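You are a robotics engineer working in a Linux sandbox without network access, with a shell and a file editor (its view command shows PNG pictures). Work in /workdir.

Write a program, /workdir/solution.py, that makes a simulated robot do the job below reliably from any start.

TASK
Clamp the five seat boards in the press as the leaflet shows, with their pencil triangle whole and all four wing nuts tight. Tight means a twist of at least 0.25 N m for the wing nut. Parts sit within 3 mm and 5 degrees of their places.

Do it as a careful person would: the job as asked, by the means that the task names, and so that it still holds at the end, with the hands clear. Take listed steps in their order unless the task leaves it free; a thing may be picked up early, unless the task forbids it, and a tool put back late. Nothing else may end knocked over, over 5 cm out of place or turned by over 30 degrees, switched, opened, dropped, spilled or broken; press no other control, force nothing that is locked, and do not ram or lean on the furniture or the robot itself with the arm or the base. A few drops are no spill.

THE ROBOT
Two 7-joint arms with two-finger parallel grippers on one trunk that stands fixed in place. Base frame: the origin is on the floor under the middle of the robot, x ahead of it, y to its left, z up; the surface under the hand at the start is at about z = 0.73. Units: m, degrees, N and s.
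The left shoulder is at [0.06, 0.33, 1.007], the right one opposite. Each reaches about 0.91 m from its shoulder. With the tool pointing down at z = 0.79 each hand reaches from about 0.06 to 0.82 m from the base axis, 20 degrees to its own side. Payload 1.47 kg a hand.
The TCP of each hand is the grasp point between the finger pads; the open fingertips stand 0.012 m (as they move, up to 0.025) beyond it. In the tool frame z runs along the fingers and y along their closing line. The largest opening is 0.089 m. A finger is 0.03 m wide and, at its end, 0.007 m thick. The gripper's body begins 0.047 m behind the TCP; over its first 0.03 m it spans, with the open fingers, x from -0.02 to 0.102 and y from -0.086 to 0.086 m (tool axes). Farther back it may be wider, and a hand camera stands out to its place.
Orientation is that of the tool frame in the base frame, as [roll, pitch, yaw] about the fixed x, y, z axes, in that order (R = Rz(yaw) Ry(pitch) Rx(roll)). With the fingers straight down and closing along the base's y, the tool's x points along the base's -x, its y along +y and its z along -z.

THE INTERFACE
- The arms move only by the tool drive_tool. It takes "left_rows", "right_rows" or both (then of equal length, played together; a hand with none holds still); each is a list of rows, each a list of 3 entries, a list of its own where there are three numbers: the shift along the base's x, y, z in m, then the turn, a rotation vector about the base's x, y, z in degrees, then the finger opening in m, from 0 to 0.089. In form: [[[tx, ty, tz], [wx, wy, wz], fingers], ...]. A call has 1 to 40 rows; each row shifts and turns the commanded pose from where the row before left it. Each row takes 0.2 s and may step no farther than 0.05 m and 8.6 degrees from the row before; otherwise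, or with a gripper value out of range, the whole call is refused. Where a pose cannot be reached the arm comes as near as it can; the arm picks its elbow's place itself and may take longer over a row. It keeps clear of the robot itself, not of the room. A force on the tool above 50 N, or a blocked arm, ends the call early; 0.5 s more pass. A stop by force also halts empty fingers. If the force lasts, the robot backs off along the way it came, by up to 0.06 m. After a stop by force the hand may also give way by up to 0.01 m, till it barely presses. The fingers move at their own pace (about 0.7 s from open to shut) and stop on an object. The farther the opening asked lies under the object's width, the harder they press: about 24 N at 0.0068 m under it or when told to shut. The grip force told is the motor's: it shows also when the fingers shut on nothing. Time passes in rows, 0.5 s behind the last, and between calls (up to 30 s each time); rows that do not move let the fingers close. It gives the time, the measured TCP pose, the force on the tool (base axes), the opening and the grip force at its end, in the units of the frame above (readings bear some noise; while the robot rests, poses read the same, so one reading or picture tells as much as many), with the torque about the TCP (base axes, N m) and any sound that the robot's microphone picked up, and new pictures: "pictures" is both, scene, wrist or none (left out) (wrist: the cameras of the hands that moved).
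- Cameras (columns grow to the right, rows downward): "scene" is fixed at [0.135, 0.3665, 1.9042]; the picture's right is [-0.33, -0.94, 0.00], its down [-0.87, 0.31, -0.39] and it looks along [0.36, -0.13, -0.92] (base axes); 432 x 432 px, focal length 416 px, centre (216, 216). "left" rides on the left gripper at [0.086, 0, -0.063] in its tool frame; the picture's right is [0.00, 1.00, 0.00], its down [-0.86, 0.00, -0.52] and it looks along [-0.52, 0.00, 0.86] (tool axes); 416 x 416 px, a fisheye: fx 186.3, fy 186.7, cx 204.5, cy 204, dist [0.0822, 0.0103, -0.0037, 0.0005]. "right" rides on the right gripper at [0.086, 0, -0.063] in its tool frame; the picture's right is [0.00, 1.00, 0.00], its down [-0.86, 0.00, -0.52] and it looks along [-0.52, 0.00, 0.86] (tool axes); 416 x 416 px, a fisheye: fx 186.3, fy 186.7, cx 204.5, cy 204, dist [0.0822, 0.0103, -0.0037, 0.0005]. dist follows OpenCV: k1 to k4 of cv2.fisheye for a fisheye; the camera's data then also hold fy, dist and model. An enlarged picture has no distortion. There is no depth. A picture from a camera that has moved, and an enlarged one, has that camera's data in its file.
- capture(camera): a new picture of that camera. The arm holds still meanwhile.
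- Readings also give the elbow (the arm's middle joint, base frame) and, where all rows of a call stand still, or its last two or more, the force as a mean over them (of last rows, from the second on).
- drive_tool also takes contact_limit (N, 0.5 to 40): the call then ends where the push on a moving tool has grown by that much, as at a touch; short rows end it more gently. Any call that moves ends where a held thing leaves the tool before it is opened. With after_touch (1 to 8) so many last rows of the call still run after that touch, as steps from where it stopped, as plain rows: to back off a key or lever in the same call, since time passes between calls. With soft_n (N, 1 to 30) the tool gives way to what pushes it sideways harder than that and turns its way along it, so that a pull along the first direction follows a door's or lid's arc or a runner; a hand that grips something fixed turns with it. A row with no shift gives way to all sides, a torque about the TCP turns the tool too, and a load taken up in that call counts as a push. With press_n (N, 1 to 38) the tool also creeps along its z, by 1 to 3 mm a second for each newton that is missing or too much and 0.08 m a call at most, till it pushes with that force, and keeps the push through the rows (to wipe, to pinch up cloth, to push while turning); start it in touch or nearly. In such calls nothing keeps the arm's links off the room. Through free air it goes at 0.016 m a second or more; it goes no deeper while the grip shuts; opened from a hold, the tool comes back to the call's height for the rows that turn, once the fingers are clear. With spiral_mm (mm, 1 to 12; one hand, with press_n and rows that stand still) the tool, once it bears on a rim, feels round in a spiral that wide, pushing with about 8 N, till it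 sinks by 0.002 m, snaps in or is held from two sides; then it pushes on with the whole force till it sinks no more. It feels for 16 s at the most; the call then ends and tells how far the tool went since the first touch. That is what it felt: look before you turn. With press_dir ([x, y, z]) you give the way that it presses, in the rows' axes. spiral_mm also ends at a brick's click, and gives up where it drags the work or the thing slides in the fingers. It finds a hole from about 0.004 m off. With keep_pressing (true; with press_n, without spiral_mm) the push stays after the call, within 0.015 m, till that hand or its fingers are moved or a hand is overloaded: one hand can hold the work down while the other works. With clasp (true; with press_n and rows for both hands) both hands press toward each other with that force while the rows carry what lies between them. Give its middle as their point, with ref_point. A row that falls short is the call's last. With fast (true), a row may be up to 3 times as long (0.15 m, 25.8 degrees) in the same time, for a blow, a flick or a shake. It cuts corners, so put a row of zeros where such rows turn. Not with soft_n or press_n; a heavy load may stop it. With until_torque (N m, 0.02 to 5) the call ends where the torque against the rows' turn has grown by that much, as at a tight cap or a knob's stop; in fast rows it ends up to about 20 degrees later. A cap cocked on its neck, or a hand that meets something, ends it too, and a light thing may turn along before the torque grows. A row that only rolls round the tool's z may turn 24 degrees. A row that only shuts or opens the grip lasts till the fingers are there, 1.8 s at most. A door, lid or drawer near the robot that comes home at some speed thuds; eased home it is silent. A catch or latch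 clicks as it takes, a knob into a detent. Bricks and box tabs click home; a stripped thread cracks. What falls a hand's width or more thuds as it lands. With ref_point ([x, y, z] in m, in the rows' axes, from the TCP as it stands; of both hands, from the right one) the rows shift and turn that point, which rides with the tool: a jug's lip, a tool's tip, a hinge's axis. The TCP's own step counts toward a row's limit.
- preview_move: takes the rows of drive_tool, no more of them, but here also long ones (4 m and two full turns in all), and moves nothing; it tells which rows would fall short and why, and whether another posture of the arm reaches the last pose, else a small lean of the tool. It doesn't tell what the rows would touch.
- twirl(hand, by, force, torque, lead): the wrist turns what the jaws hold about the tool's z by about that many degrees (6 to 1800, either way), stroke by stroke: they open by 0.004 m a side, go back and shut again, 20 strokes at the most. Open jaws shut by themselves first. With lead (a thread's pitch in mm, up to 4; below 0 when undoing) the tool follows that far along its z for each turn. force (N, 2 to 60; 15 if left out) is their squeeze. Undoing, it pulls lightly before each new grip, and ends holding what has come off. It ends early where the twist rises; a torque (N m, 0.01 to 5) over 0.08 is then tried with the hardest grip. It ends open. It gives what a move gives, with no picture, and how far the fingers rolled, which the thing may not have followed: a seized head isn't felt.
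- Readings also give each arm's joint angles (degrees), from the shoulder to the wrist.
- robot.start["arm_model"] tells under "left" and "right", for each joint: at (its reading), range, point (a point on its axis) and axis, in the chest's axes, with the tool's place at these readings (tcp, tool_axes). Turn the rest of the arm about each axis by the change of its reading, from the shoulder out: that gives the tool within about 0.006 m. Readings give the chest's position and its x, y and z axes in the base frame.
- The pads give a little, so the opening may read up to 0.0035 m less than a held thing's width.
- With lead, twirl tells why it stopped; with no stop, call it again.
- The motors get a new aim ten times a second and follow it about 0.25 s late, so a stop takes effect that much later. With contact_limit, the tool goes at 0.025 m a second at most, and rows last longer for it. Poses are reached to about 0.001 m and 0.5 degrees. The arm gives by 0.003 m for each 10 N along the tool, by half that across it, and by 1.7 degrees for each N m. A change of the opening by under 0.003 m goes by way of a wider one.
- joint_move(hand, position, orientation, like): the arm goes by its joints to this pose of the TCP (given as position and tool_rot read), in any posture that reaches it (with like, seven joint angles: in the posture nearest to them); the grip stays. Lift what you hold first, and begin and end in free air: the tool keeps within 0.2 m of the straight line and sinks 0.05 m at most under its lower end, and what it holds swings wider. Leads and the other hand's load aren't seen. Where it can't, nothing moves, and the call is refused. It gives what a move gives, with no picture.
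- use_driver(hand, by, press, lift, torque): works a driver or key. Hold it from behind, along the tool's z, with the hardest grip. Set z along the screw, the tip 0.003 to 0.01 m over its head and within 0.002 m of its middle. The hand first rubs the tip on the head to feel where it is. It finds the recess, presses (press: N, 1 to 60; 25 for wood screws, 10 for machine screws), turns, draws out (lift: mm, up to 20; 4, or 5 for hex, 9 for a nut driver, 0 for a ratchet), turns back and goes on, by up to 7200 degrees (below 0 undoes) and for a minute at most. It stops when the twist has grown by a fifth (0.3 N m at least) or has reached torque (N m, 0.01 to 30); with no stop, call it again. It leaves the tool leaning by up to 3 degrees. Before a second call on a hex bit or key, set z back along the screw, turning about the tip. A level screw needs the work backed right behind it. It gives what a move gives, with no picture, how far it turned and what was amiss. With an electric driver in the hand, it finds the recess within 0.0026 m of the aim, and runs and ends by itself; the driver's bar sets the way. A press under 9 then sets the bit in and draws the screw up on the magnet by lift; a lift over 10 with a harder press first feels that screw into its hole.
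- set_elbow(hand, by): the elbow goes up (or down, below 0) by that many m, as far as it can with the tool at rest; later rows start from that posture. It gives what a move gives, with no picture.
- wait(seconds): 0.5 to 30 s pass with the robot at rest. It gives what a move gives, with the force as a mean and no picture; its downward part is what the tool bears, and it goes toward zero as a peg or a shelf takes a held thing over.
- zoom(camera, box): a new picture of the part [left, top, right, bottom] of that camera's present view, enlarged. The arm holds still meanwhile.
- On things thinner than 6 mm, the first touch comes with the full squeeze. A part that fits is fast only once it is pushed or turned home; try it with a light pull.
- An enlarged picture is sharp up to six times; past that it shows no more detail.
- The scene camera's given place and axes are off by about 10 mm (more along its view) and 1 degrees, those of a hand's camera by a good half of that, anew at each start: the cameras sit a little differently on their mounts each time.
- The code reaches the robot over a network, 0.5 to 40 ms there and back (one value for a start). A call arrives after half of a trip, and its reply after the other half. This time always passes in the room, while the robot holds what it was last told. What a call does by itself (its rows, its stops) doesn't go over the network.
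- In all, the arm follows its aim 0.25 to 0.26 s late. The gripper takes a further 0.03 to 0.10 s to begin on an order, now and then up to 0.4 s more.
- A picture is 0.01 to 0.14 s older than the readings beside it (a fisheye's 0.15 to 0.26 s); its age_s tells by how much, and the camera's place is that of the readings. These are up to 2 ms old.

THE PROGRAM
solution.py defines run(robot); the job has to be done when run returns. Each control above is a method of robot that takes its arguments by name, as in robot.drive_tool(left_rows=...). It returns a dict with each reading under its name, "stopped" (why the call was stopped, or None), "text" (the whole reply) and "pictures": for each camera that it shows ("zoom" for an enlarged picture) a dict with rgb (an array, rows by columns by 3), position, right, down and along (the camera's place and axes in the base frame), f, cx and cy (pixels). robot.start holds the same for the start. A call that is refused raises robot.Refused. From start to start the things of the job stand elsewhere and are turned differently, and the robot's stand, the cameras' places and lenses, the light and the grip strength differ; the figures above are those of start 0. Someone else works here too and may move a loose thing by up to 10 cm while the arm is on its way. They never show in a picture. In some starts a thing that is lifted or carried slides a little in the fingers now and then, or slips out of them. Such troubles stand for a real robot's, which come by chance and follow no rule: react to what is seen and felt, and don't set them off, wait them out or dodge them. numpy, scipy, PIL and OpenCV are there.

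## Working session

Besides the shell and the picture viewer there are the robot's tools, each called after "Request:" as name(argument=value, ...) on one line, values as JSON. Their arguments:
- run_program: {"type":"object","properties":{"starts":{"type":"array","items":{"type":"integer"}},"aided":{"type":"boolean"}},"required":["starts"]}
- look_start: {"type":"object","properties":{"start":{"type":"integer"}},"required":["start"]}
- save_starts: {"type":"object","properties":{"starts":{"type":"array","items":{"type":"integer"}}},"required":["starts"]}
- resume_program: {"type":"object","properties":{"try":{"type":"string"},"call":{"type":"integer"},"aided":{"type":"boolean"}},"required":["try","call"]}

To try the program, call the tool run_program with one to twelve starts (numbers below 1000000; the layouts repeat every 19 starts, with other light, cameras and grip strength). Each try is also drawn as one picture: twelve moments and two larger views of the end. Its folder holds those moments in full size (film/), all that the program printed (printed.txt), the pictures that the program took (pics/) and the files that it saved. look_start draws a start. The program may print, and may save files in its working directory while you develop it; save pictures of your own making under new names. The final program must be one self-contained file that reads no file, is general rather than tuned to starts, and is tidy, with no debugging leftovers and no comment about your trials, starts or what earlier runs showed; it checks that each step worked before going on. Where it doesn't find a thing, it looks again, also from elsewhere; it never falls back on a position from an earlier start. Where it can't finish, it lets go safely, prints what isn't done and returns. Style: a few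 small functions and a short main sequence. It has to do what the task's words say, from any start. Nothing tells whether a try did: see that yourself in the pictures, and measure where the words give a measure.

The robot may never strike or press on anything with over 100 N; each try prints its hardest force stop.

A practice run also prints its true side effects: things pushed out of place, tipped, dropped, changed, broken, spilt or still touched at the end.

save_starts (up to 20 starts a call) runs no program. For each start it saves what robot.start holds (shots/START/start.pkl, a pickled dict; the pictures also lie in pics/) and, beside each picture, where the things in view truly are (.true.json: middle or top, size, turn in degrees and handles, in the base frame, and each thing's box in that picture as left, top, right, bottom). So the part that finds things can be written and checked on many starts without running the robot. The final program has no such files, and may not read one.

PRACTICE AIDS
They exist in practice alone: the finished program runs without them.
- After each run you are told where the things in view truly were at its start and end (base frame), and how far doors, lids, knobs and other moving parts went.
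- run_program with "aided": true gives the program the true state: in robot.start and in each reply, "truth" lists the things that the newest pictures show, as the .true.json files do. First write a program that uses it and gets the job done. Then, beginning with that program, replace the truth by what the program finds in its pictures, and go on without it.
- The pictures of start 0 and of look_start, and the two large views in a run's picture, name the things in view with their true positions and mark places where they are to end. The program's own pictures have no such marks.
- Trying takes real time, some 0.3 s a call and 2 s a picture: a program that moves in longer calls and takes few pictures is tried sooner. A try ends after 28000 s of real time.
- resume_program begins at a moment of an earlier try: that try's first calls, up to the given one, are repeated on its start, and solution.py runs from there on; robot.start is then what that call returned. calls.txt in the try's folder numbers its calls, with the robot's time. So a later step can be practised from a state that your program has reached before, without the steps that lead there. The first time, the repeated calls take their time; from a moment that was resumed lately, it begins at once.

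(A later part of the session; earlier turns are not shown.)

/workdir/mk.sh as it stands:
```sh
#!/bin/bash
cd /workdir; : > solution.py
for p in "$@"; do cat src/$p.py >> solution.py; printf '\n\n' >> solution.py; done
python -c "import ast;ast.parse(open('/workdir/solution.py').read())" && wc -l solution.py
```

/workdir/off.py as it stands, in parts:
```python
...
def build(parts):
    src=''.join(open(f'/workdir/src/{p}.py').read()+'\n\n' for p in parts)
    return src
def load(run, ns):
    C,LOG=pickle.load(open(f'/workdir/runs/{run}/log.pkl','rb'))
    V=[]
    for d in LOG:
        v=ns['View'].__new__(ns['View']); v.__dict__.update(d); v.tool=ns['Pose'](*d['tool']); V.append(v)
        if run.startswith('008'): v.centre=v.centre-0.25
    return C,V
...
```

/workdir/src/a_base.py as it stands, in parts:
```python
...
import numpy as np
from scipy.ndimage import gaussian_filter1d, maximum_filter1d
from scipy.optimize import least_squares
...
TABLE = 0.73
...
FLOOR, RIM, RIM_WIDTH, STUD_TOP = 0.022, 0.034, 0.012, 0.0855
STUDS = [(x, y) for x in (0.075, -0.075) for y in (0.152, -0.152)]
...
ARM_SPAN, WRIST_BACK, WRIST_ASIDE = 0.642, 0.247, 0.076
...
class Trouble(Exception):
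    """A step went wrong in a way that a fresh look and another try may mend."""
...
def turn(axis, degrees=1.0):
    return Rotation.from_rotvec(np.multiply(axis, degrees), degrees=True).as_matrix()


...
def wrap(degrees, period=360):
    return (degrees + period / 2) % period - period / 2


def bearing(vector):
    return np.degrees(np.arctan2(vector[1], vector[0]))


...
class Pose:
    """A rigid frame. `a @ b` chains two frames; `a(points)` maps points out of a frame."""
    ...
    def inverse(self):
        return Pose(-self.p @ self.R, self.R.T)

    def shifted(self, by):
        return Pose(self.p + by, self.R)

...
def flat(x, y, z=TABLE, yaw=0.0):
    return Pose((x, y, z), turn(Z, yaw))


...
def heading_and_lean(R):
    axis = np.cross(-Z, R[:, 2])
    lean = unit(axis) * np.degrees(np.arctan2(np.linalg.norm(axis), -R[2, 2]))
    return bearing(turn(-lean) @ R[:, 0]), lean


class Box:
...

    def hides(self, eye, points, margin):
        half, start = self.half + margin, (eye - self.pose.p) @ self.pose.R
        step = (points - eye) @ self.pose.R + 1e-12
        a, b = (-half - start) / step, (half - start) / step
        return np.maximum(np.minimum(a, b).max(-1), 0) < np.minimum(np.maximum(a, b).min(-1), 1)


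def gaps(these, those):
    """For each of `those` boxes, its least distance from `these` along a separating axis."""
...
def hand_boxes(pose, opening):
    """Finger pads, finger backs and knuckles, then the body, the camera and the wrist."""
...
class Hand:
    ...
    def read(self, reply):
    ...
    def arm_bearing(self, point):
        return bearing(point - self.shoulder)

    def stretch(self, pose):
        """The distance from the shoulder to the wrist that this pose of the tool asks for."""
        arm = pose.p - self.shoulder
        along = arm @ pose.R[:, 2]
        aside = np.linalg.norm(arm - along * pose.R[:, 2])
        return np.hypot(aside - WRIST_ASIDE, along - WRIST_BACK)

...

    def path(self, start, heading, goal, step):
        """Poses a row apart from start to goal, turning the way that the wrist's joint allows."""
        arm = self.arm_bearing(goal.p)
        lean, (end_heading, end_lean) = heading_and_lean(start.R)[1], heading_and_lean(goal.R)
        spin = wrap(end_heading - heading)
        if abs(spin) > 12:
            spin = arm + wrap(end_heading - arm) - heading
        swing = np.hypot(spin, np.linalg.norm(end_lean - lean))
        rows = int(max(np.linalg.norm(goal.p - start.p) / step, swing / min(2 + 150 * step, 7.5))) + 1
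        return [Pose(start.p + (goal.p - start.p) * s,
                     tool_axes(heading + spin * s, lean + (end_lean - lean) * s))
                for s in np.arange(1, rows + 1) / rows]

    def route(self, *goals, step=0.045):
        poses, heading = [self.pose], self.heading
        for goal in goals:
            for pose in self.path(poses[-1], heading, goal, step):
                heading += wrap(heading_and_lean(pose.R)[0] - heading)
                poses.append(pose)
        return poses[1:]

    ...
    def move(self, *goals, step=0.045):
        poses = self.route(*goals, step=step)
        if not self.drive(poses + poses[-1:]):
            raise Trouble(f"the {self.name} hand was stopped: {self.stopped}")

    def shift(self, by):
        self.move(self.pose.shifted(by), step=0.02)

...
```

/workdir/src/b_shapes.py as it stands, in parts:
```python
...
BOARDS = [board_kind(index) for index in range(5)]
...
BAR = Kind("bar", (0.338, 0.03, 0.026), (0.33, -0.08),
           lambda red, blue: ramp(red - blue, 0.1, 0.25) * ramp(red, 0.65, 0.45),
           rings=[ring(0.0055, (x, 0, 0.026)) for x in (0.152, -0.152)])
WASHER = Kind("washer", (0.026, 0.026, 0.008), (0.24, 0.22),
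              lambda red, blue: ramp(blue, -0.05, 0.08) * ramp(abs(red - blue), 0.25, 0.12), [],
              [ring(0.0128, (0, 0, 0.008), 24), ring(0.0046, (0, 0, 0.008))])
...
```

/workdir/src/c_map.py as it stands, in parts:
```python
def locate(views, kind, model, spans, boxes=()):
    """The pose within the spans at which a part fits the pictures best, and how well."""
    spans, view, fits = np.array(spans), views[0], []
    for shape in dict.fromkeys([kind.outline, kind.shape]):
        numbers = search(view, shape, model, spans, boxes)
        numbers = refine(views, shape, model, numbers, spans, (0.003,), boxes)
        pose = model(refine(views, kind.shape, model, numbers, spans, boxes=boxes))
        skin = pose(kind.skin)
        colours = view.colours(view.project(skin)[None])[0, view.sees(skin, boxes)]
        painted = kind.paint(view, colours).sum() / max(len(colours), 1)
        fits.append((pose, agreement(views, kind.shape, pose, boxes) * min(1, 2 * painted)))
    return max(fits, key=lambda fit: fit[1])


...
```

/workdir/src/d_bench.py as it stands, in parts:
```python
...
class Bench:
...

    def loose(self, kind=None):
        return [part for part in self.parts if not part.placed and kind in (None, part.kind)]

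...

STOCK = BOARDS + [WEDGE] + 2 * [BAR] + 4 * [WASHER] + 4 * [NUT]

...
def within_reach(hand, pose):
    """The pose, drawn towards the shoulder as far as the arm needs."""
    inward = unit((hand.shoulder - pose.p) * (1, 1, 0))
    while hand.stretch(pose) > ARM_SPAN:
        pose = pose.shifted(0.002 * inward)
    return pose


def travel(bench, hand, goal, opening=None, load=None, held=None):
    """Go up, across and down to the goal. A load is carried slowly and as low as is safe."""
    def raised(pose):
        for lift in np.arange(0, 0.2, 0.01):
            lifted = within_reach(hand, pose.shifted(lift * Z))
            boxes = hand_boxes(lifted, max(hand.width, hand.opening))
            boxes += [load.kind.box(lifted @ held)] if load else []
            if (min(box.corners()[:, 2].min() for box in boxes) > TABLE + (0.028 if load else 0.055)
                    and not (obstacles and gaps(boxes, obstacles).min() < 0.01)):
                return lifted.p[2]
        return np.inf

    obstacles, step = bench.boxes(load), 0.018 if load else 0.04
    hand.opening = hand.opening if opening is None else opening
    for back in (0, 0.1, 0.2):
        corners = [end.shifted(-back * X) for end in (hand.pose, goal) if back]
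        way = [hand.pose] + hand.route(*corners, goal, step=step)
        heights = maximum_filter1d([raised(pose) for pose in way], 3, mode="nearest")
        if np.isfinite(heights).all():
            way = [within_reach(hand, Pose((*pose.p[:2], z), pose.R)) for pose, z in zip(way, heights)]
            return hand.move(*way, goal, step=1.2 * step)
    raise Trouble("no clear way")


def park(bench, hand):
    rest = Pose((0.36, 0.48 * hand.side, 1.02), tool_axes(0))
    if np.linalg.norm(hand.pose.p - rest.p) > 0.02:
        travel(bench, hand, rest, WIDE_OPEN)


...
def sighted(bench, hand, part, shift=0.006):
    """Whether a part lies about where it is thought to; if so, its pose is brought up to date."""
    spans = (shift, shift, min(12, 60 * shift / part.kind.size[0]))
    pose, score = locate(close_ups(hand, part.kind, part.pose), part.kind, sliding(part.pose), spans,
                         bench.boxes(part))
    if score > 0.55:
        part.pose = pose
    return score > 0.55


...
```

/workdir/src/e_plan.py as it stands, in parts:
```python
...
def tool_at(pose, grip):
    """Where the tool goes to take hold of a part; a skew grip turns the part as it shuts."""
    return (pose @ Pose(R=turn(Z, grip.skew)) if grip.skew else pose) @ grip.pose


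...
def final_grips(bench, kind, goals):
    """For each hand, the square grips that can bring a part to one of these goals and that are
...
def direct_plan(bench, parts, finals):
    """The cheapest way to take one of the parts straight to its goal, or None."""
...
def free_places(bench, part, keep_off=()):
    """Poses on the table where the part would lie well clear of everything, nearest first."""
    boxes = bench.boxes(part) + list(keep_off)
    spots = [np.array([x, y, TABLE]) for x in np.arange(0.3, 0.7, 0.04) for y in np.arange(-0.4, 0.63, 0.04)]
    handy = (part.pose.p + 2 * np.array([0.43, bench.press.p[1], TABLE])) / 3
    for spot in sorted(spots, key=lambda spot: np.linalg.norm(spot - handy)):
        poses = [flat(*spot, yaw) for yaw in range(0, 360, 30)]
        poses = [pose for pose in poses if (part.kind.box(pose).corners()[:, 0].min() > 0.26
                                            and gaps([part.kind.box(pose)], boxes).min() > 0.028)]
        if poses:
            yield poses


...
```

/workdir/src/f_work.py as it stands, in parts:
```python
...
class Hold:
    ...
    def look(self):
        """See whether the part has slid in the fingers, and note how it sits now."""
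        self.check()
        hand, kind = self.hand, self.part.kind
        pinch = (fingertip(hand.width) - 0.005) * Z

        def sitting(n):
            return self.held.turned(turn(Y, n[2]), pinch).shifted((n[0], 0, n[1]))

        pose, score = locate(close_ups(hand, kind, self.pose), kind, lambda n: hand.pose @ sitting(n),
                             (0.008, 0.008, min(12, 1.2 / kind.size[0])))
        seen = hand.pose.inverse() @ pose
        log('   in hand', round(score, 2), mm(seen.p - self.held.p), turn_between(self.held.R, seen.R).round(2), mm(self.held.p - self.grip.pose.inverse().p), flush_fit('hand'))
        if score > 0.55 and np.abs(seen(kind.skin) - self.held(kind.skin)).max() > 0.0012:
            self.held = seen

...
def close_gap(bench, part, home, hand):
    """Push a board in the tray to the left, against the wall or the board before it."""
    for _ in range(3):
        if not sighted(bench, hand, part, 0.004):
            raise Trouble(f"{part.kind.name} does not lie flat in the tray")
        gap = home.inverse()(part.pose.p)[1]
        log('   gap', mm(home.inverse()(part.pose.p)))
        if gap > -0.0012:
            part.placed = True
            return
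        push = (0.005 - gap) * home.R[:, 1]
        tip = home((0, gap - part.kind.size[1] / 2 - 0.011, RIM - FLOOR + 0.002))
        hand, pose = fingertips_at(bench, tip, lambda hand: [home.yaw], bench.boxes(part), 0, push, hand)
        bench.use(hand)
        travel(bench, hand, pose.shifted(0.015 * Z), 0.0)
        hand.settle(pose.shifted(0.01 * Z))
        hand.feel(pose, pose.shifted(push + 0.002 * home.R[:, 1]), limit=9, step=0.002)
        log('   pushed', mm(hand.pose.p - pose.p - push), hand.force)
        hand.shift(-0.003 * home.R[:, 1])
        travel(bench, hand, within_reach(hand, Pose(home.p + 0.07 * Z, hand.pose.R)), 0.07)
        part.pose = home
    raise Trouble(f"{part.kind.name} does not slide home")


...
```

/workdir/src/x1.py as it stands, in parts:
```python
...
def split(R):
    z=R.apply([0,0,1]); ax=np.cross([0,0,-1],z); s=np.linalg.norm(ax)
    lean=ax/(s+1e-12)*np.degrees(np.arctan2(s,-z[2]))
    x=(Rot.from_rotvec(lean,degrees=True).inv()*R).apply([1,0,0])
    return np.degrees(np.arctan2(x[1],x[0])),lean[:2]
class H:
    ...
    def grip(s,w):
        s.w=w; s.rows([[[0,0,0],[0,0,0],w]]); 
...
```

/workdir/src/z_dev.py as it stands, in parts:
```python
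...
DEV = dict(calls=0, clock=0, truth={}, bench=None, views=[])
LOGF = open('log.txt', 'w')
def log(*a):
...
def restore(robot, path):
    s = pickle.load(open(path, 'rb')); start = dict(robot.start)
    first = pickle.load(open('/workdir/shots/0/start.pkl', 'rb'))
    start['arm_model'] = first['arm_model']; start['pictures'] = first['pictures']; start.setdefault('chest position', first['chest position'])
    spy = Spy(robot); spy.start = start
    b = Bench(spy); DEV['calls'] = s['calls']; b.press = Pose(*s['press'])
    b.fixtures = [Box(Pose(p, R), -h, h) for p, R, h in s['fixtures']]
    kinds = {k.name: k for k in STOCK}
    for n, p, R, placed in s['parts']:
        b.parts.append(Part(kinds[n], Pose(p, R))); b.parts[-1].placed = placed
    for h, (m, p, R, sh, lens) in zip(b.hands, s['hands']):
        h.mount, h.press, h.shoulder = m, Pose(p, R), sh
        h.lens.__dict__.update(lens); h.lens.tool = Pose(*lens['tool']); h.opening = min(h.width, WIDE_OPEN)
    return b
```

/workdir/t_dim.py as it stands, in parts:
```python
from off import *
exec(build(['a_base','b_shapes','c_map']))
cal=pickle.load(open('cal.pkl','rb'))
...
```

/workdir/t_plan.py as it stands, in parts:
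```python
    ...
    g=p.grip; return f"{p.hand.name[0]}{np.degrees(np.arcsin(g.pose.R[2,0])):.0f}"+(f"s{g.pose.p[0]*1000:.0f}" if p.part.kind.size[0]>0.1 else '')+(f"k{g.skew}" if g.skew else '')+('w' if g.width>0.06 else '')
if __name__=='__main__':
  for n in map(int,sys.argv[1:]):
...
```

```bash
cd /workdir; for s in 0 5 8 12; do echo ===== $s; sed -n '/STEP 0/,$p' runs/012_start$s/log.txt | grep -v -E "examine|survey" | sed 's/the force on the tool changed.*/touch/' | cut -c1-170 | awk '/TROUBLE/{t++} t<1 || /TROUBLE/' | tail -n 32; done
```

```text
===== 0
[84 94s] STEP 0 lay_board
[84 94s] TAKE board 1 left pitch 0 at [0.0, 0.0, 30.7] open 0.066 skew 0 from [653.9, 529.4, 730.0] yaw 96.4 tilt 0.0 [645.4, 273.3, 752.0] yaw 0.0 tilt 0.0
[89 103s] sighted True board 1 1.00 [653.7, 529.2, 730.0] yaw 96.4 tilt 0.0
[97 109s] sighted True board 1 1.00 [654.0, 529.6, 730.0] yaw 96.4 tilt 0.0
[105 115s] sighted True board 1 1.00 [654.8, 529.7, 730.0] yaw 96.4 tilt 0.0
[106 118s]    stop: stopped in row 14 (left hand): the held thing left the tool; the commanded pose is now the measured one
[106 118s] TROUBLE the left hand was stopped: stopped in row 14 (left hand): the held thing left the tool; the commanded pose is now the measured one ['    ~~~~~~^^^^^^^^
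[289 280s] TROUBLE no board 1 is found within reach ['    ~~~~^^^^^^^^^^^^^^', '  File "solution.py", line 1236, in lay_board', '    hold, goal = fetch(bench, kind, [home
[473 447s] TROUBLE no board 1 is found within reach ['    ~~~~^^^^^^^^^^^^^^', '  File "solution.py", line 1236, in lay_board', '    hold, goal = fetch(bench, kind, [home
===== 5
[80 91s] STEP 0 lay_board
[80 91s] TAKE board 1 left pitch 0 at [0.0, 0.0, 30.7] open 0.066 skew 0 from [617.2, 488.8, 730.0] yaw -97.1 tilt 0.0 [645.0, 223.4, 752.0] yaw -0.0 tilt 0.0
[85 100s] sighted True board 1 1.00 [617.7, 489.1, 730.0] yaw -97.0 tilt 0.0
[93 106s] sighted True board 1 1.00 [617.5, 488.7, 730.0] yaw -97.1 tilt 0.0
[101 111s] sighted True board 1 1.00 [616.8, 488.7, 730.0] yaw -97.0 tilt 0.0
[105 117s]    in hand 0.98 [0.1, 0.0, -0.2] [ 0.   -0.15  0.  ] [-0.4, 0.1, -0.1] board 1 0.98 [649.4, 224.8, 797.0] yaw -0.1 tilt 3.9
[111 125s]    stop: stopped in row 3 (left hand): touch
[111 125s]    lowered [-0.3, -0.5, 0.0] [ 0.7 -0.4 -1.2]
[116 127s] sighted True board 1 1.00 [644.0, 222.2, 752.0] yaw 0.0 tilt 0.0
[116 127s]    gap [-1.0, -25.2, 0.0]
[122 138s]    pushed [0.6, -0.1, -0.4] [ 0.3 -2.4  1.7]
[127 140s] sighted False board 1 0.54 [645.2, 248.7, 752.0] yaw 0.6 tilt 0.0
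[127 140s] TROUBLE board 1 does not lie flat in the tray ['    ~~~~^^^^^^^^^^^^^^', '  File "solution.py", line 1245, in lay_board', '    close_gap(bench, hold.part, home
[181 187s] TROUBLE board 1 does not lie flat in the tray ['    ~~~~^^^^^^^^^^^^^^', '  File "solution.py", line 1245, in lay_board', '    close_gap(bench, hold.part, home
[193 198s] TROUBLE the board 1 is not where it was ['                 ~~~~~^^^^^^^^^^^^^^^^^^^^^^^^^^^^^^^^^^^^^^', '  File "solution.py", line 1216, in fetch', '    hold
===== 8
[86 99s] STEP 0 lay_board
[86 99s] TAKE board 1 left pitch 0 at [0.0, 0.0, 30.7] open 0.066 skew 0 from [735.3, 513.1, 730.0] yaw 93.0 tilt 0.0 [695.2, 224.0, 752.0] yaw 0.1 tilt 0.0
[91 108s] sighted True board 1 1.00 [735.1, 512.5, 730.0] yaw 92.9 tilt 0.0
[99 114s] sighted True board 1 1.00 [735.2, 512.7, 730.0] yaw 93.0 tilt 0.0
[107 120s] sighted True board 1 1.00 [735.3, 512.1, 730.0] yaw 93.1 tilt 0.0
[111 126s]    in hand 1.0 [0.2, 0.0, 0.3] [0.   0.08 0.  ] [-1.0, -0.0, -0.1] board 1 1.00 [701.9, 223.8, 796.6] yaw -0.1 tilt 4.1
[117 134s]    stop: stopped in row 3 (left hand): touch
[117 134s]    lowered [1.5, 0.0, 0.1] [ 0.3 -0.2  0.9]
[122 136s] sighted True board 1 0.97 [695.4, 224.1, 752.0] yaw 0.2 tilt 0.0
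[122 136s]    gap [0.2, -23.8, 0.0]
[128 147s]    pushed [-0.1, -0.5, 0.0] [ 0.6 -4.1  0.7]
[133 149s] sighted True board 1 0.61 [694.9, 245.0, 752.0] yaw 0.2 tilt 0.0
[133 149s]    gap [-0.2, -3.0, 0.0]
[139 157s]    stop: stopped in row 8 (left hand): touch
[139 157s]    pushed [1.2, -7.2, 5.9] [0.3 1.2 0.7]
[144 160s] sighted True board 1 0.83 [695.6, 246.3, 752.0] yaw 0.2 tilt 0.0
[144 160s]    gap [0.5, -1.7, 0.0]
[150 167s]    stop: stopped in row 6 (left hand): touch
[150 167s]    pushed [0.6, -6.2, 5.9] [-0.8  0.1  0.5]
[152 170s] TROUBLE board 1 does not slide home ['    ~~~~^^^^^^^^^^^^^^', '  File "solution.py", line 1245, in lay_board', '    close_gap(bench, hold.part, home, hold.han
[216 227s] TROUBLE the board 2 has moved ['    ~~~~~^^^^^^^^^^^^^', '  File "solution.py", line 1174, in relay', '    hold.take()', '    ~~~~~~~~~^^', '  File "solution.p
[349 355s] TROUBLE board 3 does not lie flat in the tray ['    ~~~~^^^^^^^^^^^^^^', '  File "solution.py", line 1245, in lay_board', '    close_gap(bench, hold.part, home
[505 514s] TROUBLE no board 3 is found within reach ['    ~~~~^^^^^^^^^^^^^^', '  File "solution.py", line 1236, in lay_board', '    hold, goal = fetch(bench, kind, [home
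[662 680s] TROUBLE no board 3 is found within reach ['    ~~~~^^^^^^^^^^^^^^', '  File "solution.py", line 1236, in lay_board', '    hold, goal = fetch(bench, kind, [home
===== 12
[141 139s] sighted True board 1 0.98 [667.0, 481.0, 730.0] yaw 90.3 tilt 0.0
[145 145s]    in hand 1.0 [0.1, 0.0, 6.4] [ 0.   -0.29 -0.  ] [0.6, 0.2, -0.0] board 1 1.00 [650.7, 223.9, 789.9] yaw 0.1 tilt 3.6
[151 153s]    stop: stopped in row 3 (left hand): touch
[151 153s]    lowered [0.4, -0.7, -0.2] [ 0.8 -0.6  0.4]
[156 155s] sighted True board 1 0.87 [644.4, 222.1, 752.0] yaw -0.4 tilt 0.0
[156 155s]    gap [-0.3, -25.3, 0.0]
[162 165s]    pushed [-0.4, 0.4, 0.7] [-0.9 -3.1  1.1]
[167 168s] sighted True board 1 0.58 [645.1, 250.5, 752.0] yaw -1.2 tilt 0.0
[167 168s]    gap [0.3, 3.1, 0.0]
[167 168s] STEP 1 lay_board
[167 168s] RELAY board 2 left pitch 40 at [5.7, -0.0, 36.7] open 0.054 skew 0 from [870.4, 560.0, 730.0] yaw -138.5 tilt 0.0 [380.0, 240.0, 730.0] yaw -90.0 tilt 0.0
[170 172s] sighted True board 2 1.00 [870.3, 560.3, 730.0] yaw -138.5 tilt 0.0
[177 178s] sighted True board 2 1.00 [870.1, 560.2, 730.0] yaw -138.5 tilt 0.0
[184 183s] sighted True board 2 1.00 [870.5, 560.5, 730.0] yaw -138.6 tilt 0.0
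[187 191s]    in hand 1.0 [-0.5, -0.0, 1.6] [-0.   0.4 -0. ] [0.1, 0.2, 0.4] board 2 1.00 [381.6, 240.7, 754.0] yaw -89.9 tilt 0.5
[192 197s]    stop: stopped in row 5 (left hand): touch
[192 197s]    lowered [-0.3, 0.7, -1.7] [-0.6  0.4  0. ]
[196 199s] sighted True board 2 1.00 [379.7, 239.7, 730.0] yaw -90.3 tilt 0.0
[196 199s] TAKE board 2 left pitch 0 at [0.0, 0.0, 32.1] open 0.054 skew 0 from [379.7, 239.7, 730.0] yaw -90.3 tilt 0.0 [644.8, 181.4, 752.0] yaw -0.1 tilt 0.0
[200 205s] sighted True board 2 1.00 [379.5, 241.0, 730.0] yaw -90.3 tilt 0.0
[208 211s] sighted True board 2 1.00 [379.2, 240.6, 730.0] yaw -90.3 tilt 0.0
[216 216s] sighted True board 2 1.00 [379.3, 240.5, 730.0] yaw -90.4 tilt 0.0
[220 221s]    in hand 1.0 [0.1, 0.0, 0.1] [ 0.   -0.47  0.  ] [-0.0, 0.0, 0.6] board 2 1.00 [649.2, 182.8, 796.1] yaw 0.2 tilt 3.9
[226 230s]    stop: stopped in row 4 (left hand): touch
[226 230s]    lowered [0.3, 0.1, -0.2] [ 0.3 -0.5 -0.4]
[231 232s] sighted True board 2 0.87 [644.2, 180.9, 752.0] yaw -0.1 tilt 0.0
[231 232s]    gap [-0.6, -24.5, 0.0]
[237 242s]    pushed [-0.2, 0.3, -0.1] [ 0.4 -3.2 -0.9]
[242 245s] sighted False board 2 0.54 [645.1, 208.1, 752.0] yaw -0.0 tilt 0.0
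[242 245s] TROUBLE board 2 does not lie flat in the tray ['    ~~~~^^^^^^^^^^^^^^', '  File "solution.py", line 1245, in lay_board', '    close_gap(bench, hold.part, home
[270 271s] TROUBLE the board 2 has moved ['    ~~~~~^^^^^^^^^^^^^', '  File "solution.py", line 1174, in relay', '    hold.take()', '    ~~~~~~~~~^^', '  File "solution.p
[291 289s] TROUBLE the board 2 has moved ['    ~~~~~^^^^^^^^^^^^^', '  File "solution.py", line 1174, in relay', '    hold.take()', '    ~~~~~~~~~^^', '  File "solution.p
```

```bash
cd /workdir && cat > fitm.py <<'EOF'
import cv2, glob, sys, numpy as np
fs=[glob.glob(f'runs/{a.split(":")[0]}/fits/{int(a.split(":")[1]):04d}*')[0] for a in sys.argv[1:]]
ims=[cv2.imread(f) for f in fs]
if all(i.shape[1]<500 for i in ims):
    while len(ims)%3: ims.append(ims[0]*0)
    ims=[np.hstack(ims[k:k+3]) for k in range(0,len(ims),3)]
w=max(i.shape[1] for i in ims)
cv2.imwrite('m.png',np.vstack([np.pad(i,((0,0),(0,w-i.shape[1]),(0,0))) for i in ims]))
EOF
python fitm.py 012_start5:127 012_start8:133 012_start12:167; head -c 1500 runs/012_start0/calls.txt | head -3; ls runs/012_start0
```

```text
1 6.2 s drive_tool
2 12.1 s drive_tool
3 12.1 s capture
calls.txt
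film
film.png
fits
log.txt
pics
printed.txt
solution.py
state
```

View /workdir/m.png

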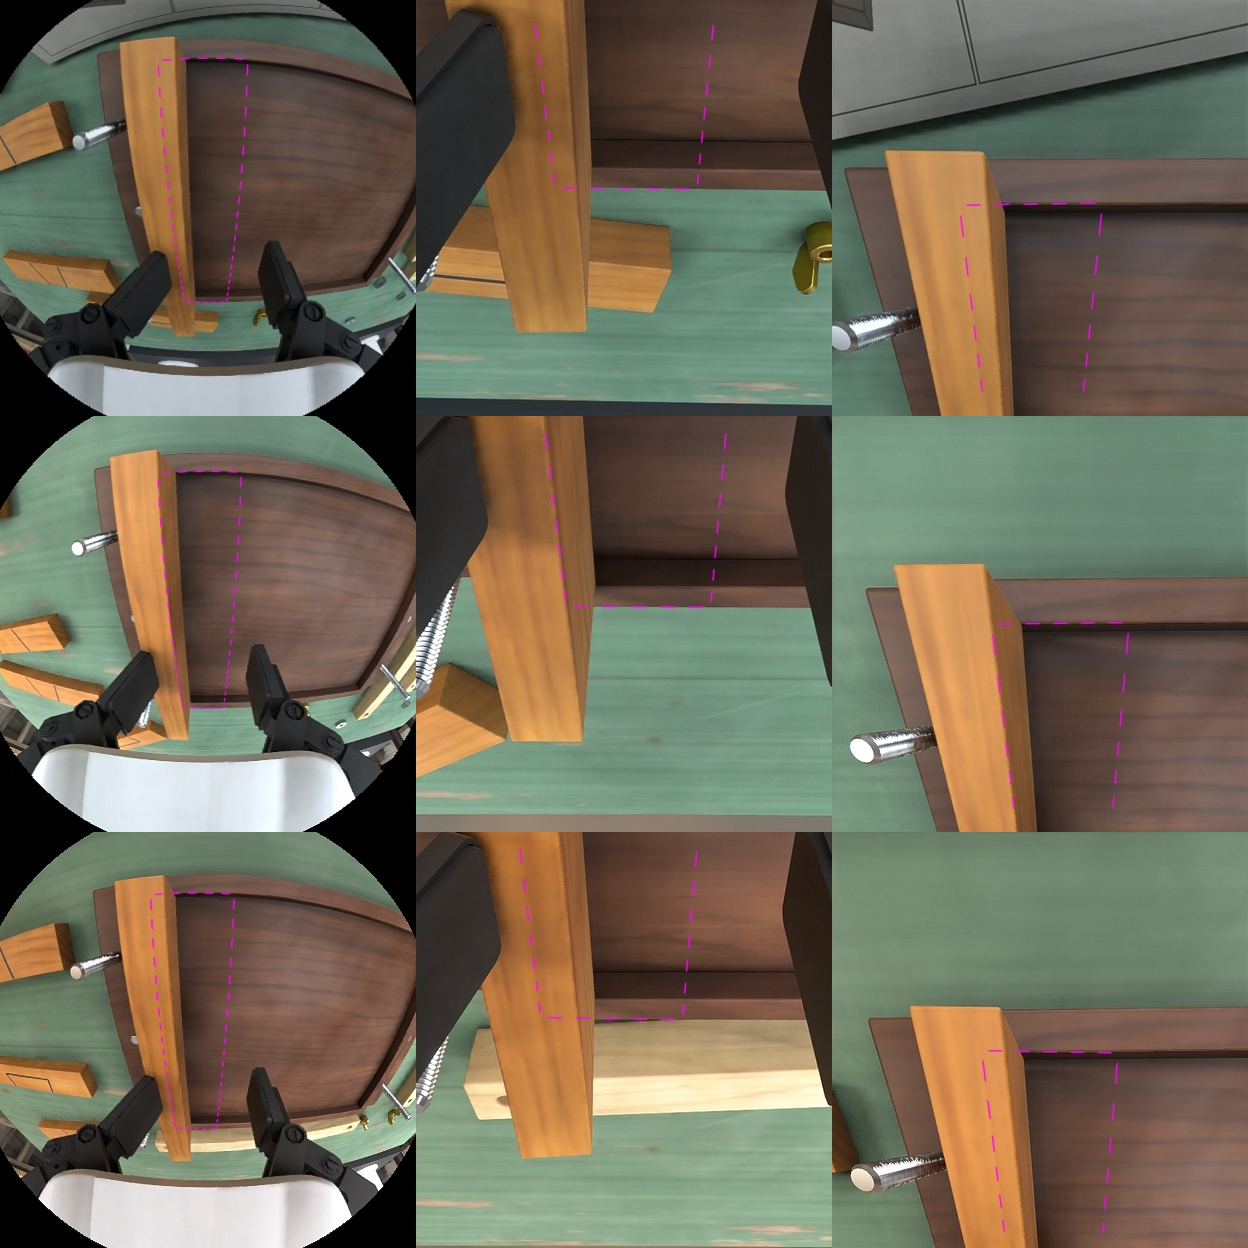

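```bash
cd /workdir && cat > t_table.py <<'EOF'
import pickle, numpy as np, cv2
ims=[]
for s in range(19):
    st=pickle.load(open(f'shots/{s}/start.pkl','rb')); p=st['pictures']['scene']
    xs=np.arange(1.15,0.05,-0.004); ys=np.arange(0.95,-0.75,-0.004)
    P=np.stack([*np.meshgrid(xs,ys,indexing='ij'),np.full((len(xs),len(ys)),0.73)],-1)-p['position']
    u=(P@p['right'])/(P@p['along'])*p['f']+p['cx']; v=(P@p['down'])/(P@p['along'])*p['f']+p['cy']
    im=cv2.remap(p['rgb'],u.astype('f4'),v.astype('f4'),1)
    for x in (0.2,0.26): cv2.line(im,(0,int((1.15-x)/.004)),(999,int((1.15-x)/.004)),(255,0,0),1)
    for y in (-0.45,0.7): cv2.line(im,(int((0.95-y)/.004),0),(int((0.95-y)/.004),999),(255,0,0),1)
    cv2.putText(im,str(s),(5,20),0,0.7,(255,255,0),2); ims.append(im)
ims=[ims[k] for k in (0,1,2,3,5,6,8,9,10,12,14,18)]
cv2.imwrite('m.png',np.vstack([np.hstack(ims[k:k+3]) for k in range(0,12,3)])[...,::-1])
EOF
python t_table.py
```

```text
(no output)
```

View /workdir/m.png

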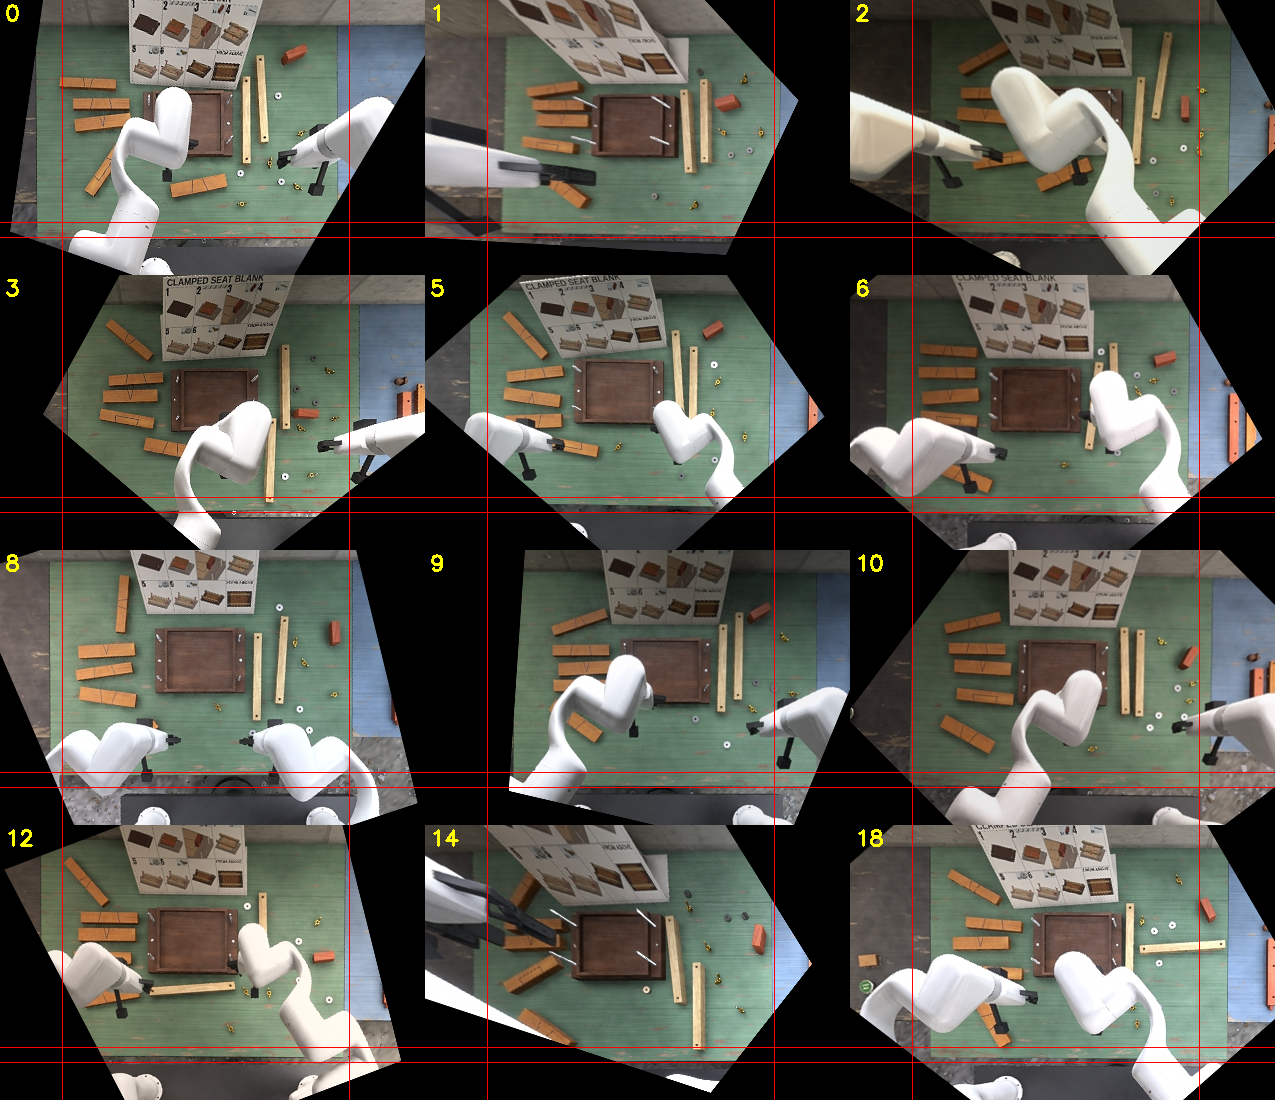

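```bash
cd /workdir && python - <<'EOF'
p='src/a_base.py'; s=open(p).read()
s=s.replace("""        along = arm @ pose.R[:, 2]
        aside = np.linalg.norm(arm - along * pose.R[:, 2])
""","""        along, aside = arm @ pose.R[:, 2], np.linalg.norm(arm @ pose.R[:, :2], axis=-1)
""")
s=s.replace("return np.degrees(np.arctan2(vector[1], vector[0]))","return np.degrees(np.arctan2(vector[..., 1], vector[..., 0]))")
s=s.replace("import gaussian_filter1d, maximum_filter1d","import gaussian_filter1d, grey_erosion, maximum_filter1d")
s=s.replace("""        arm = self.arm_bearing(goal.p)
        lean, (end_heading, end_lean) = heading_and_lean(start.R)[1], heading_and_lean(goal.R)
        spin = wrap(end_heading - heading)
        if abs(spin) > 12:
            spin = arm + wrap(end_heading - arm) - heading
        swing""","""        lean, end_lean = heading_and_lean(start.R)[1], heading_and_lean(goal.R)[1]
        spin = self.spin(heading, goal)
        swing""")
s=s.replace('''    def path(self, start, heading, goal, step):
        """Poses a row apart from start to goal, turning the way that the wrist's joint allows."""
''','''    def spin(self, heading, goal):
        """The turn from a heading to the goal's, the way round that the wrist's joint allows."""
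        arm, end = self.arm_bearing(goal.p), heading_and_lean(goal.R)[0]
        return wrap(end - heading) if abs(wrap(end - heading)) < 15 else arm + wrap(end - arm) - heading

    def path(self, start, heading, goal, step):
        """Poses a row apart from start to goal."""
''')
s=s.replace("min(2 + 150 * step, 7.5)","min(2 + 300 * step, 7.5)")
s=s.replace('''    def hides(self, eye, points, margin):''','''    def covers(self, points, margin):
        """Which points lie under the box."""
        return self.hides(self.pose.p + 1000 * Z, points - Z, margin)

    def hides(self, eye, points, margin):''')
open(p,'w').write(s)

p='src/d_bench.py'; s=open(p).read()
a=s.index("def travel("); b=s.index("def park(")
s=s[:a]+'''def cheapest_cells(costs, start, end):
    """The chain of neighbouring grid cells that leads from start to end at the least cost."""
    steps = np.array(list(itertools.product((-1, 0, 1), repeat=3)))
    lengths = np.linalg.norm(steps, axis=1)
    total = np.full(costs.shape, np.inf)
    total[end] = 0
    for _ in range(120):
        onward = grey_erosion(total, structure=-lengths.reshape(3, 3, 3), mode="nearest")
        total = np.minimum(total, onward + costs)
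    cells = [np.array(start)]
    while total[tuple(cells[-1])] > 0:
        near = np.clip(cells[-1] + steps[lengths > 0], 0, np.array(costs.shape) - 1)
        cells.append(near[(total[tuple(near.T)] + 0.5 * lengths[lengths > 0]).argmin()])
    return np.array(cells, float)


def bare_way(bench, hand, goal, load, held):
    """A way that keeps a load over bare table as far as can be, in case it slips."""
    cell, spin = np.array([0.02, 0.02, 12]), hand.spin(hand.heading, goal)
    low = np.array([0.16, -0.66, min(-spin, 0) - 48])
    grid = np.stack(np.meshgrid(np.arange(44), np.arange(76), [0], indexing="ij"), -1)[:, :, 0] * cell
    points = grid + (*low[:2], TABLE + 0.07)
    heights = np.where(bench.has_room(points), 0, 0.3)
    for box in bench.boxes(load):
        heights = np.maximum(heights, box.covers(points, 0.012) * (box.corners()[:, 2].max() - TABLE))
    costs = []
    for angle in np.arange(low[2], max(-spin, 0) + 49, cell[2]):
        R = turn(Z, angle) @ goal.R
        under = load.kind.box(Pose(grid[15, 15], R) @ held).covers(grid[:31, :31], 0.014)
        twist = hand.heading + spin + angle - hand.arm_bearing(points)
        awkward = (hand.stretch(Pose(points, R)) > ARM_SPAN) | (np.abs(twist) > 165)
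        costs.append(0.5 + 200 * cv2.dilate(heights, under.astype(np.uint8)) + 40 * awkward)
    ends = [tuple(np.round((np.r_[pose.p[:2], angle] - low) / cell).astype(int))
            for pose, angle in ((hand.pose, -spin), (goal, 0))]
    way = low + cell * gaussian_filter1d(cheapest_cells(np.dstack(costs), *ends), 1, 0, mode="nearest")
    return [Pose((x, y, goal.p[2]), turn(Z, angle) @ goal.R) for x, y, angle in way[1:-1]]


def travel(bench, hand, goal, opening=None, load=None, held=None):
    """Go up, across and down to the goal. A load is carried slowly and as low as is safe."""
    def boxes(pose):
        return hand_boxes(pose, max(hand.width, opening or 0)) + ([load.kind.box(pose @ held)] if load else [])

    def clear_height(pose):
        spare = min(box.corners()[:, 2].min() for box in boxes(pose)) - TABLE
        for lift in np.arange(0, 0.2, 0.01) + (0.028 - spare if load else max(0.055 - spare, 0)):
            lifted = within_reach(hand, pose.shifted(lift * Z))
            if not obstacles or gaps(boxes(lifted), obstacles).min() > 0.01:
                return lifted.p[2]
        return np.inf

    obstacles, step = bench.boxes(load), 0.015 if load else 0.04
    detours = [[end.shifted(-back * X) for end in (hand.pose, goal) if back] for back in (0, 0.1, 0.2)]
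    for corners in ([bare_way(bench, hand, goal, load, held)] if load else []) + detours:
        way = [hand.pose] + hand.route(*corners, goal, step=step)
        heights = maximum_filter1d([clear_height(pose) for pose in way], 5 if load else 3, mode="nearest")
        if np.isfinite(heights).all():
            break
    else:
        raise Trouble("no clear way")
    way = [within_reach(hand, Pose((*pose.p[:2], z), pose.R)) for pose, z in zip(way, heights)]
    if opening is not None and abs(opening - hand.opening) > 0.001:
        if way[0].p[2] > hand.pose.p[2] + 0.002:
            hand.move(way[0])
        hand.opening = opening
    hand.move(*way, goal, step=1.2 * step)


'''+s[b:]
s=s.replace('''    def loose(self, kind=None):''','''    def has_room(self, points):
        """Which points lie well within the edges of the table."""
        local = self.press.inverse()(points)
        return (local[..., 0] > -0.39) & (np.abs(local[..., 1]) < 0.57)

    def loose(self, kind=None):''')
s=s.replace("""    if score > 0.55:
        part.pose = pose
    return score > 0.55""","""    if score > SEEN:
        part.pose = pose
    return score > SEEN""")
s=s.replace("STOCK = BOARDS +","SEEN = 0.65\nSTOCK = BOARDS +")
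open(p,'w').write(s)

p='src/e_plan.py'; s=open(p).read()
s=s.replace("(part.kind.box(pose).corners()[:, 0].min() > 0.26\n","(bench.has_room(part.kind.box(pose).corners()).all()\n")
open(p,'w').write(s)

p='src/c_map.py'; s=open(p).read()
s=s.replace("* min(1, 2 * painted)","* min(1, (2 if kind.size[0] < 0.05 else 1.25) * painted)")
open(p,'w').write(s)

p='src/f_work.py'; s=open(p).read()
s=s.replace("""        tip = home((0, gap - part.kind.size[1] / 2 - 0.011, RIM - FLOOR + 0.002))
""","""        height = RIM - FLOOR + 0.002 if part.kind is BOARDS[-1] else 0.005
        tip = home((0, gap - part.kind.size[1] / 2 - 0.012, height))
""")
s=s.replace("push = (0.005 - gap) * home.R[:, 1]","push = (0.006 - gap) * home.R[:, 1]")
s=s.replace("limit=9, step=0.002)","limit=6, step=0.003)")
s=s.replace("""        hand.shift(-0.003 * home.R[:, 1])
        travel(bench, hand, within_reach(hand, Pose(home.p + 0.07 * Z, hand.pose.R)), 0.07)
        part.pose = home
""","""        hand.shift(-0.003 * home.R[:, 1])
        part.pose = home
        travel(bench, hand, within_reach(hand, Pose(home.p + 0.08 * Z, hand.pose.R)), 0.07)
""")
s=s.replace("(0.008, 0.008, min(12, 1.2 / kind.size[0]))","(0.012, 0.012, min(12, 1.2 / kind.size[0]))")
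s=s.replace("if score > 0.55 and np.abs","if score > SEEN and np.abs")
open(p,'w').write(s)
EOF
cat > t_way.py <<'EOF'
from off import *
import types
exec(build(['a_base','b_shapes','c_map','d_bench','e_plan','f_work']))
src=open('src/z_dev.py').read(); exec(src.replace("open('log.txt', 'w')","open('/dev/null','w')"))
class R: Refused=Exception
def bench_of(path):
    r=R(); r.start=pickle.load(open('shots/0/start.pkl','rb')); return restore(r,path)
def plot(b,ways,out):
    im=np.full((500,750,3),255,np.uint8)
    px=lambda P:np.stack([(0.85-P[...,1])*500,(1.1-P[...,0])*500],-1).astype(np.int32)
    for box in b.boxes(): cv2.polylines(im,[cv2.convexHull(px(box.corners()))],True,(0,0,0))
    for kind,held,way in ways:
        for k,p in enumerate(way[::3]): 
            z=(p@held).p[2]-TABLE; cv2.polylines(im,[cv2.convexHull(px(kind.box(p@held).corners()))],True,(int(np.clip(z*2500,0,255)),0,255-int(np.clip(z*2500,0,255))))
    return im
if __name__=='__main__':
  ims=[]
  for run in ('012_start0','012_start12'):
    b=bench_of(f'runs/{run}/state/step0.pkl')
    for kind,goals in ((BOARDS[0],[b.press@flat(0,0.077,FLOOR)]),(BAR,[b.press@flat(0.075,0,STUD_TOP+0.02,y) for y in (90,-90)]),(WASHER,[b.press@flat(*STUDS[0],STUD_TOP+0.02,y) for y in range(0,360,30)])):
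        plan=direct_plan(b,b.loose(kind),final_grips(b,kind,goals)); h=plan.hand
        h.pose=tool_at(plan.part.pose,plan.grip); h.width=plan.grip.width; h.opening=0; h.heading=h.arm_bearing(h.pose.p)+wrap(h.pose.yaw-h.arm_bearing(h.pose.p))
        got=[]; h.move=lambda *g,step=0.045: got.extend(h.route(*g,step=step))
        t=time.time(); held=plan.grip.pose.inverse(); travel(b,h,plan.goal.shifted(0.04*Z*(kind in BOARDS))@plan.grip.pose,None,plan.part,held)
        print(kind.name,h.name,len(got),round(time.time()-t,1)); ims.append(plot(b,[(kind,held,got)],''))
  grid([ims[k] for k in (0,3,1,4,2,5)],2)
EOF
python t_way.py
```

```text
board 1 left 38 0.3
bar left 39 0.3
washer left 75 0.2
board 1 left 38 0.2
bar left 46 0.3
washer left 97 0.3
```

View /workdir/m.png

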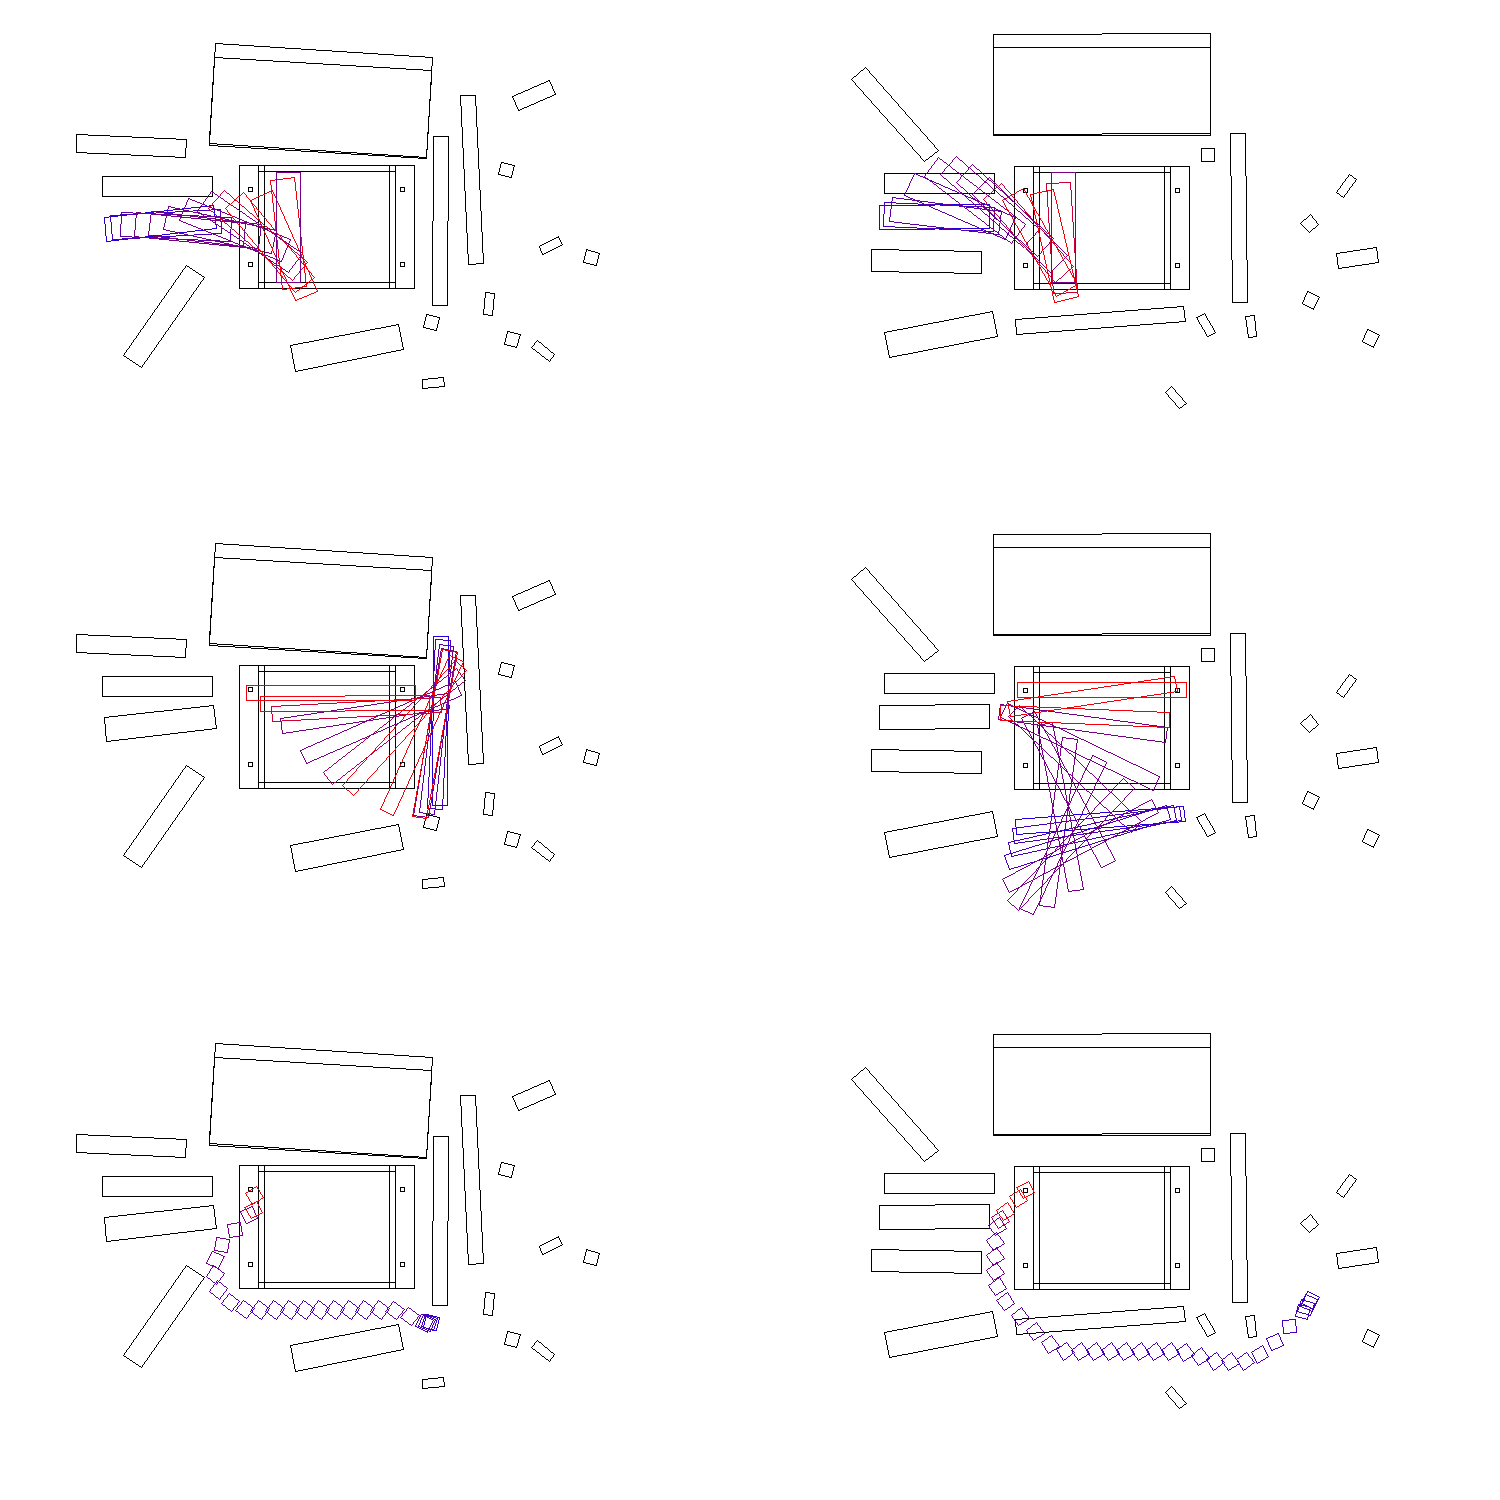

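```bash
cd /workdir && sed -i 's/costs.append(0.5 + 200 \* cv2.dilate(heights, under.astype(np.uint8)) + 40 \* awkward)/costs.append(0.5 + (cv2.dilate(heights, under.astype(np.uint8)) \/ 0.011) ** 2 + 40 * awkward)/' src/d_bench.py && python t_way.py && ./mk.sh a_base b_shapes c_map d_bench e_plan f_work z_dev x_main
```

```text
board 1 left 38 0.3
bar left 39 0.2
washer left 75 0.2
board 1 left 38 0.2
bar left 46 0.3
washer left 107 0.3
1478 solution.py
```

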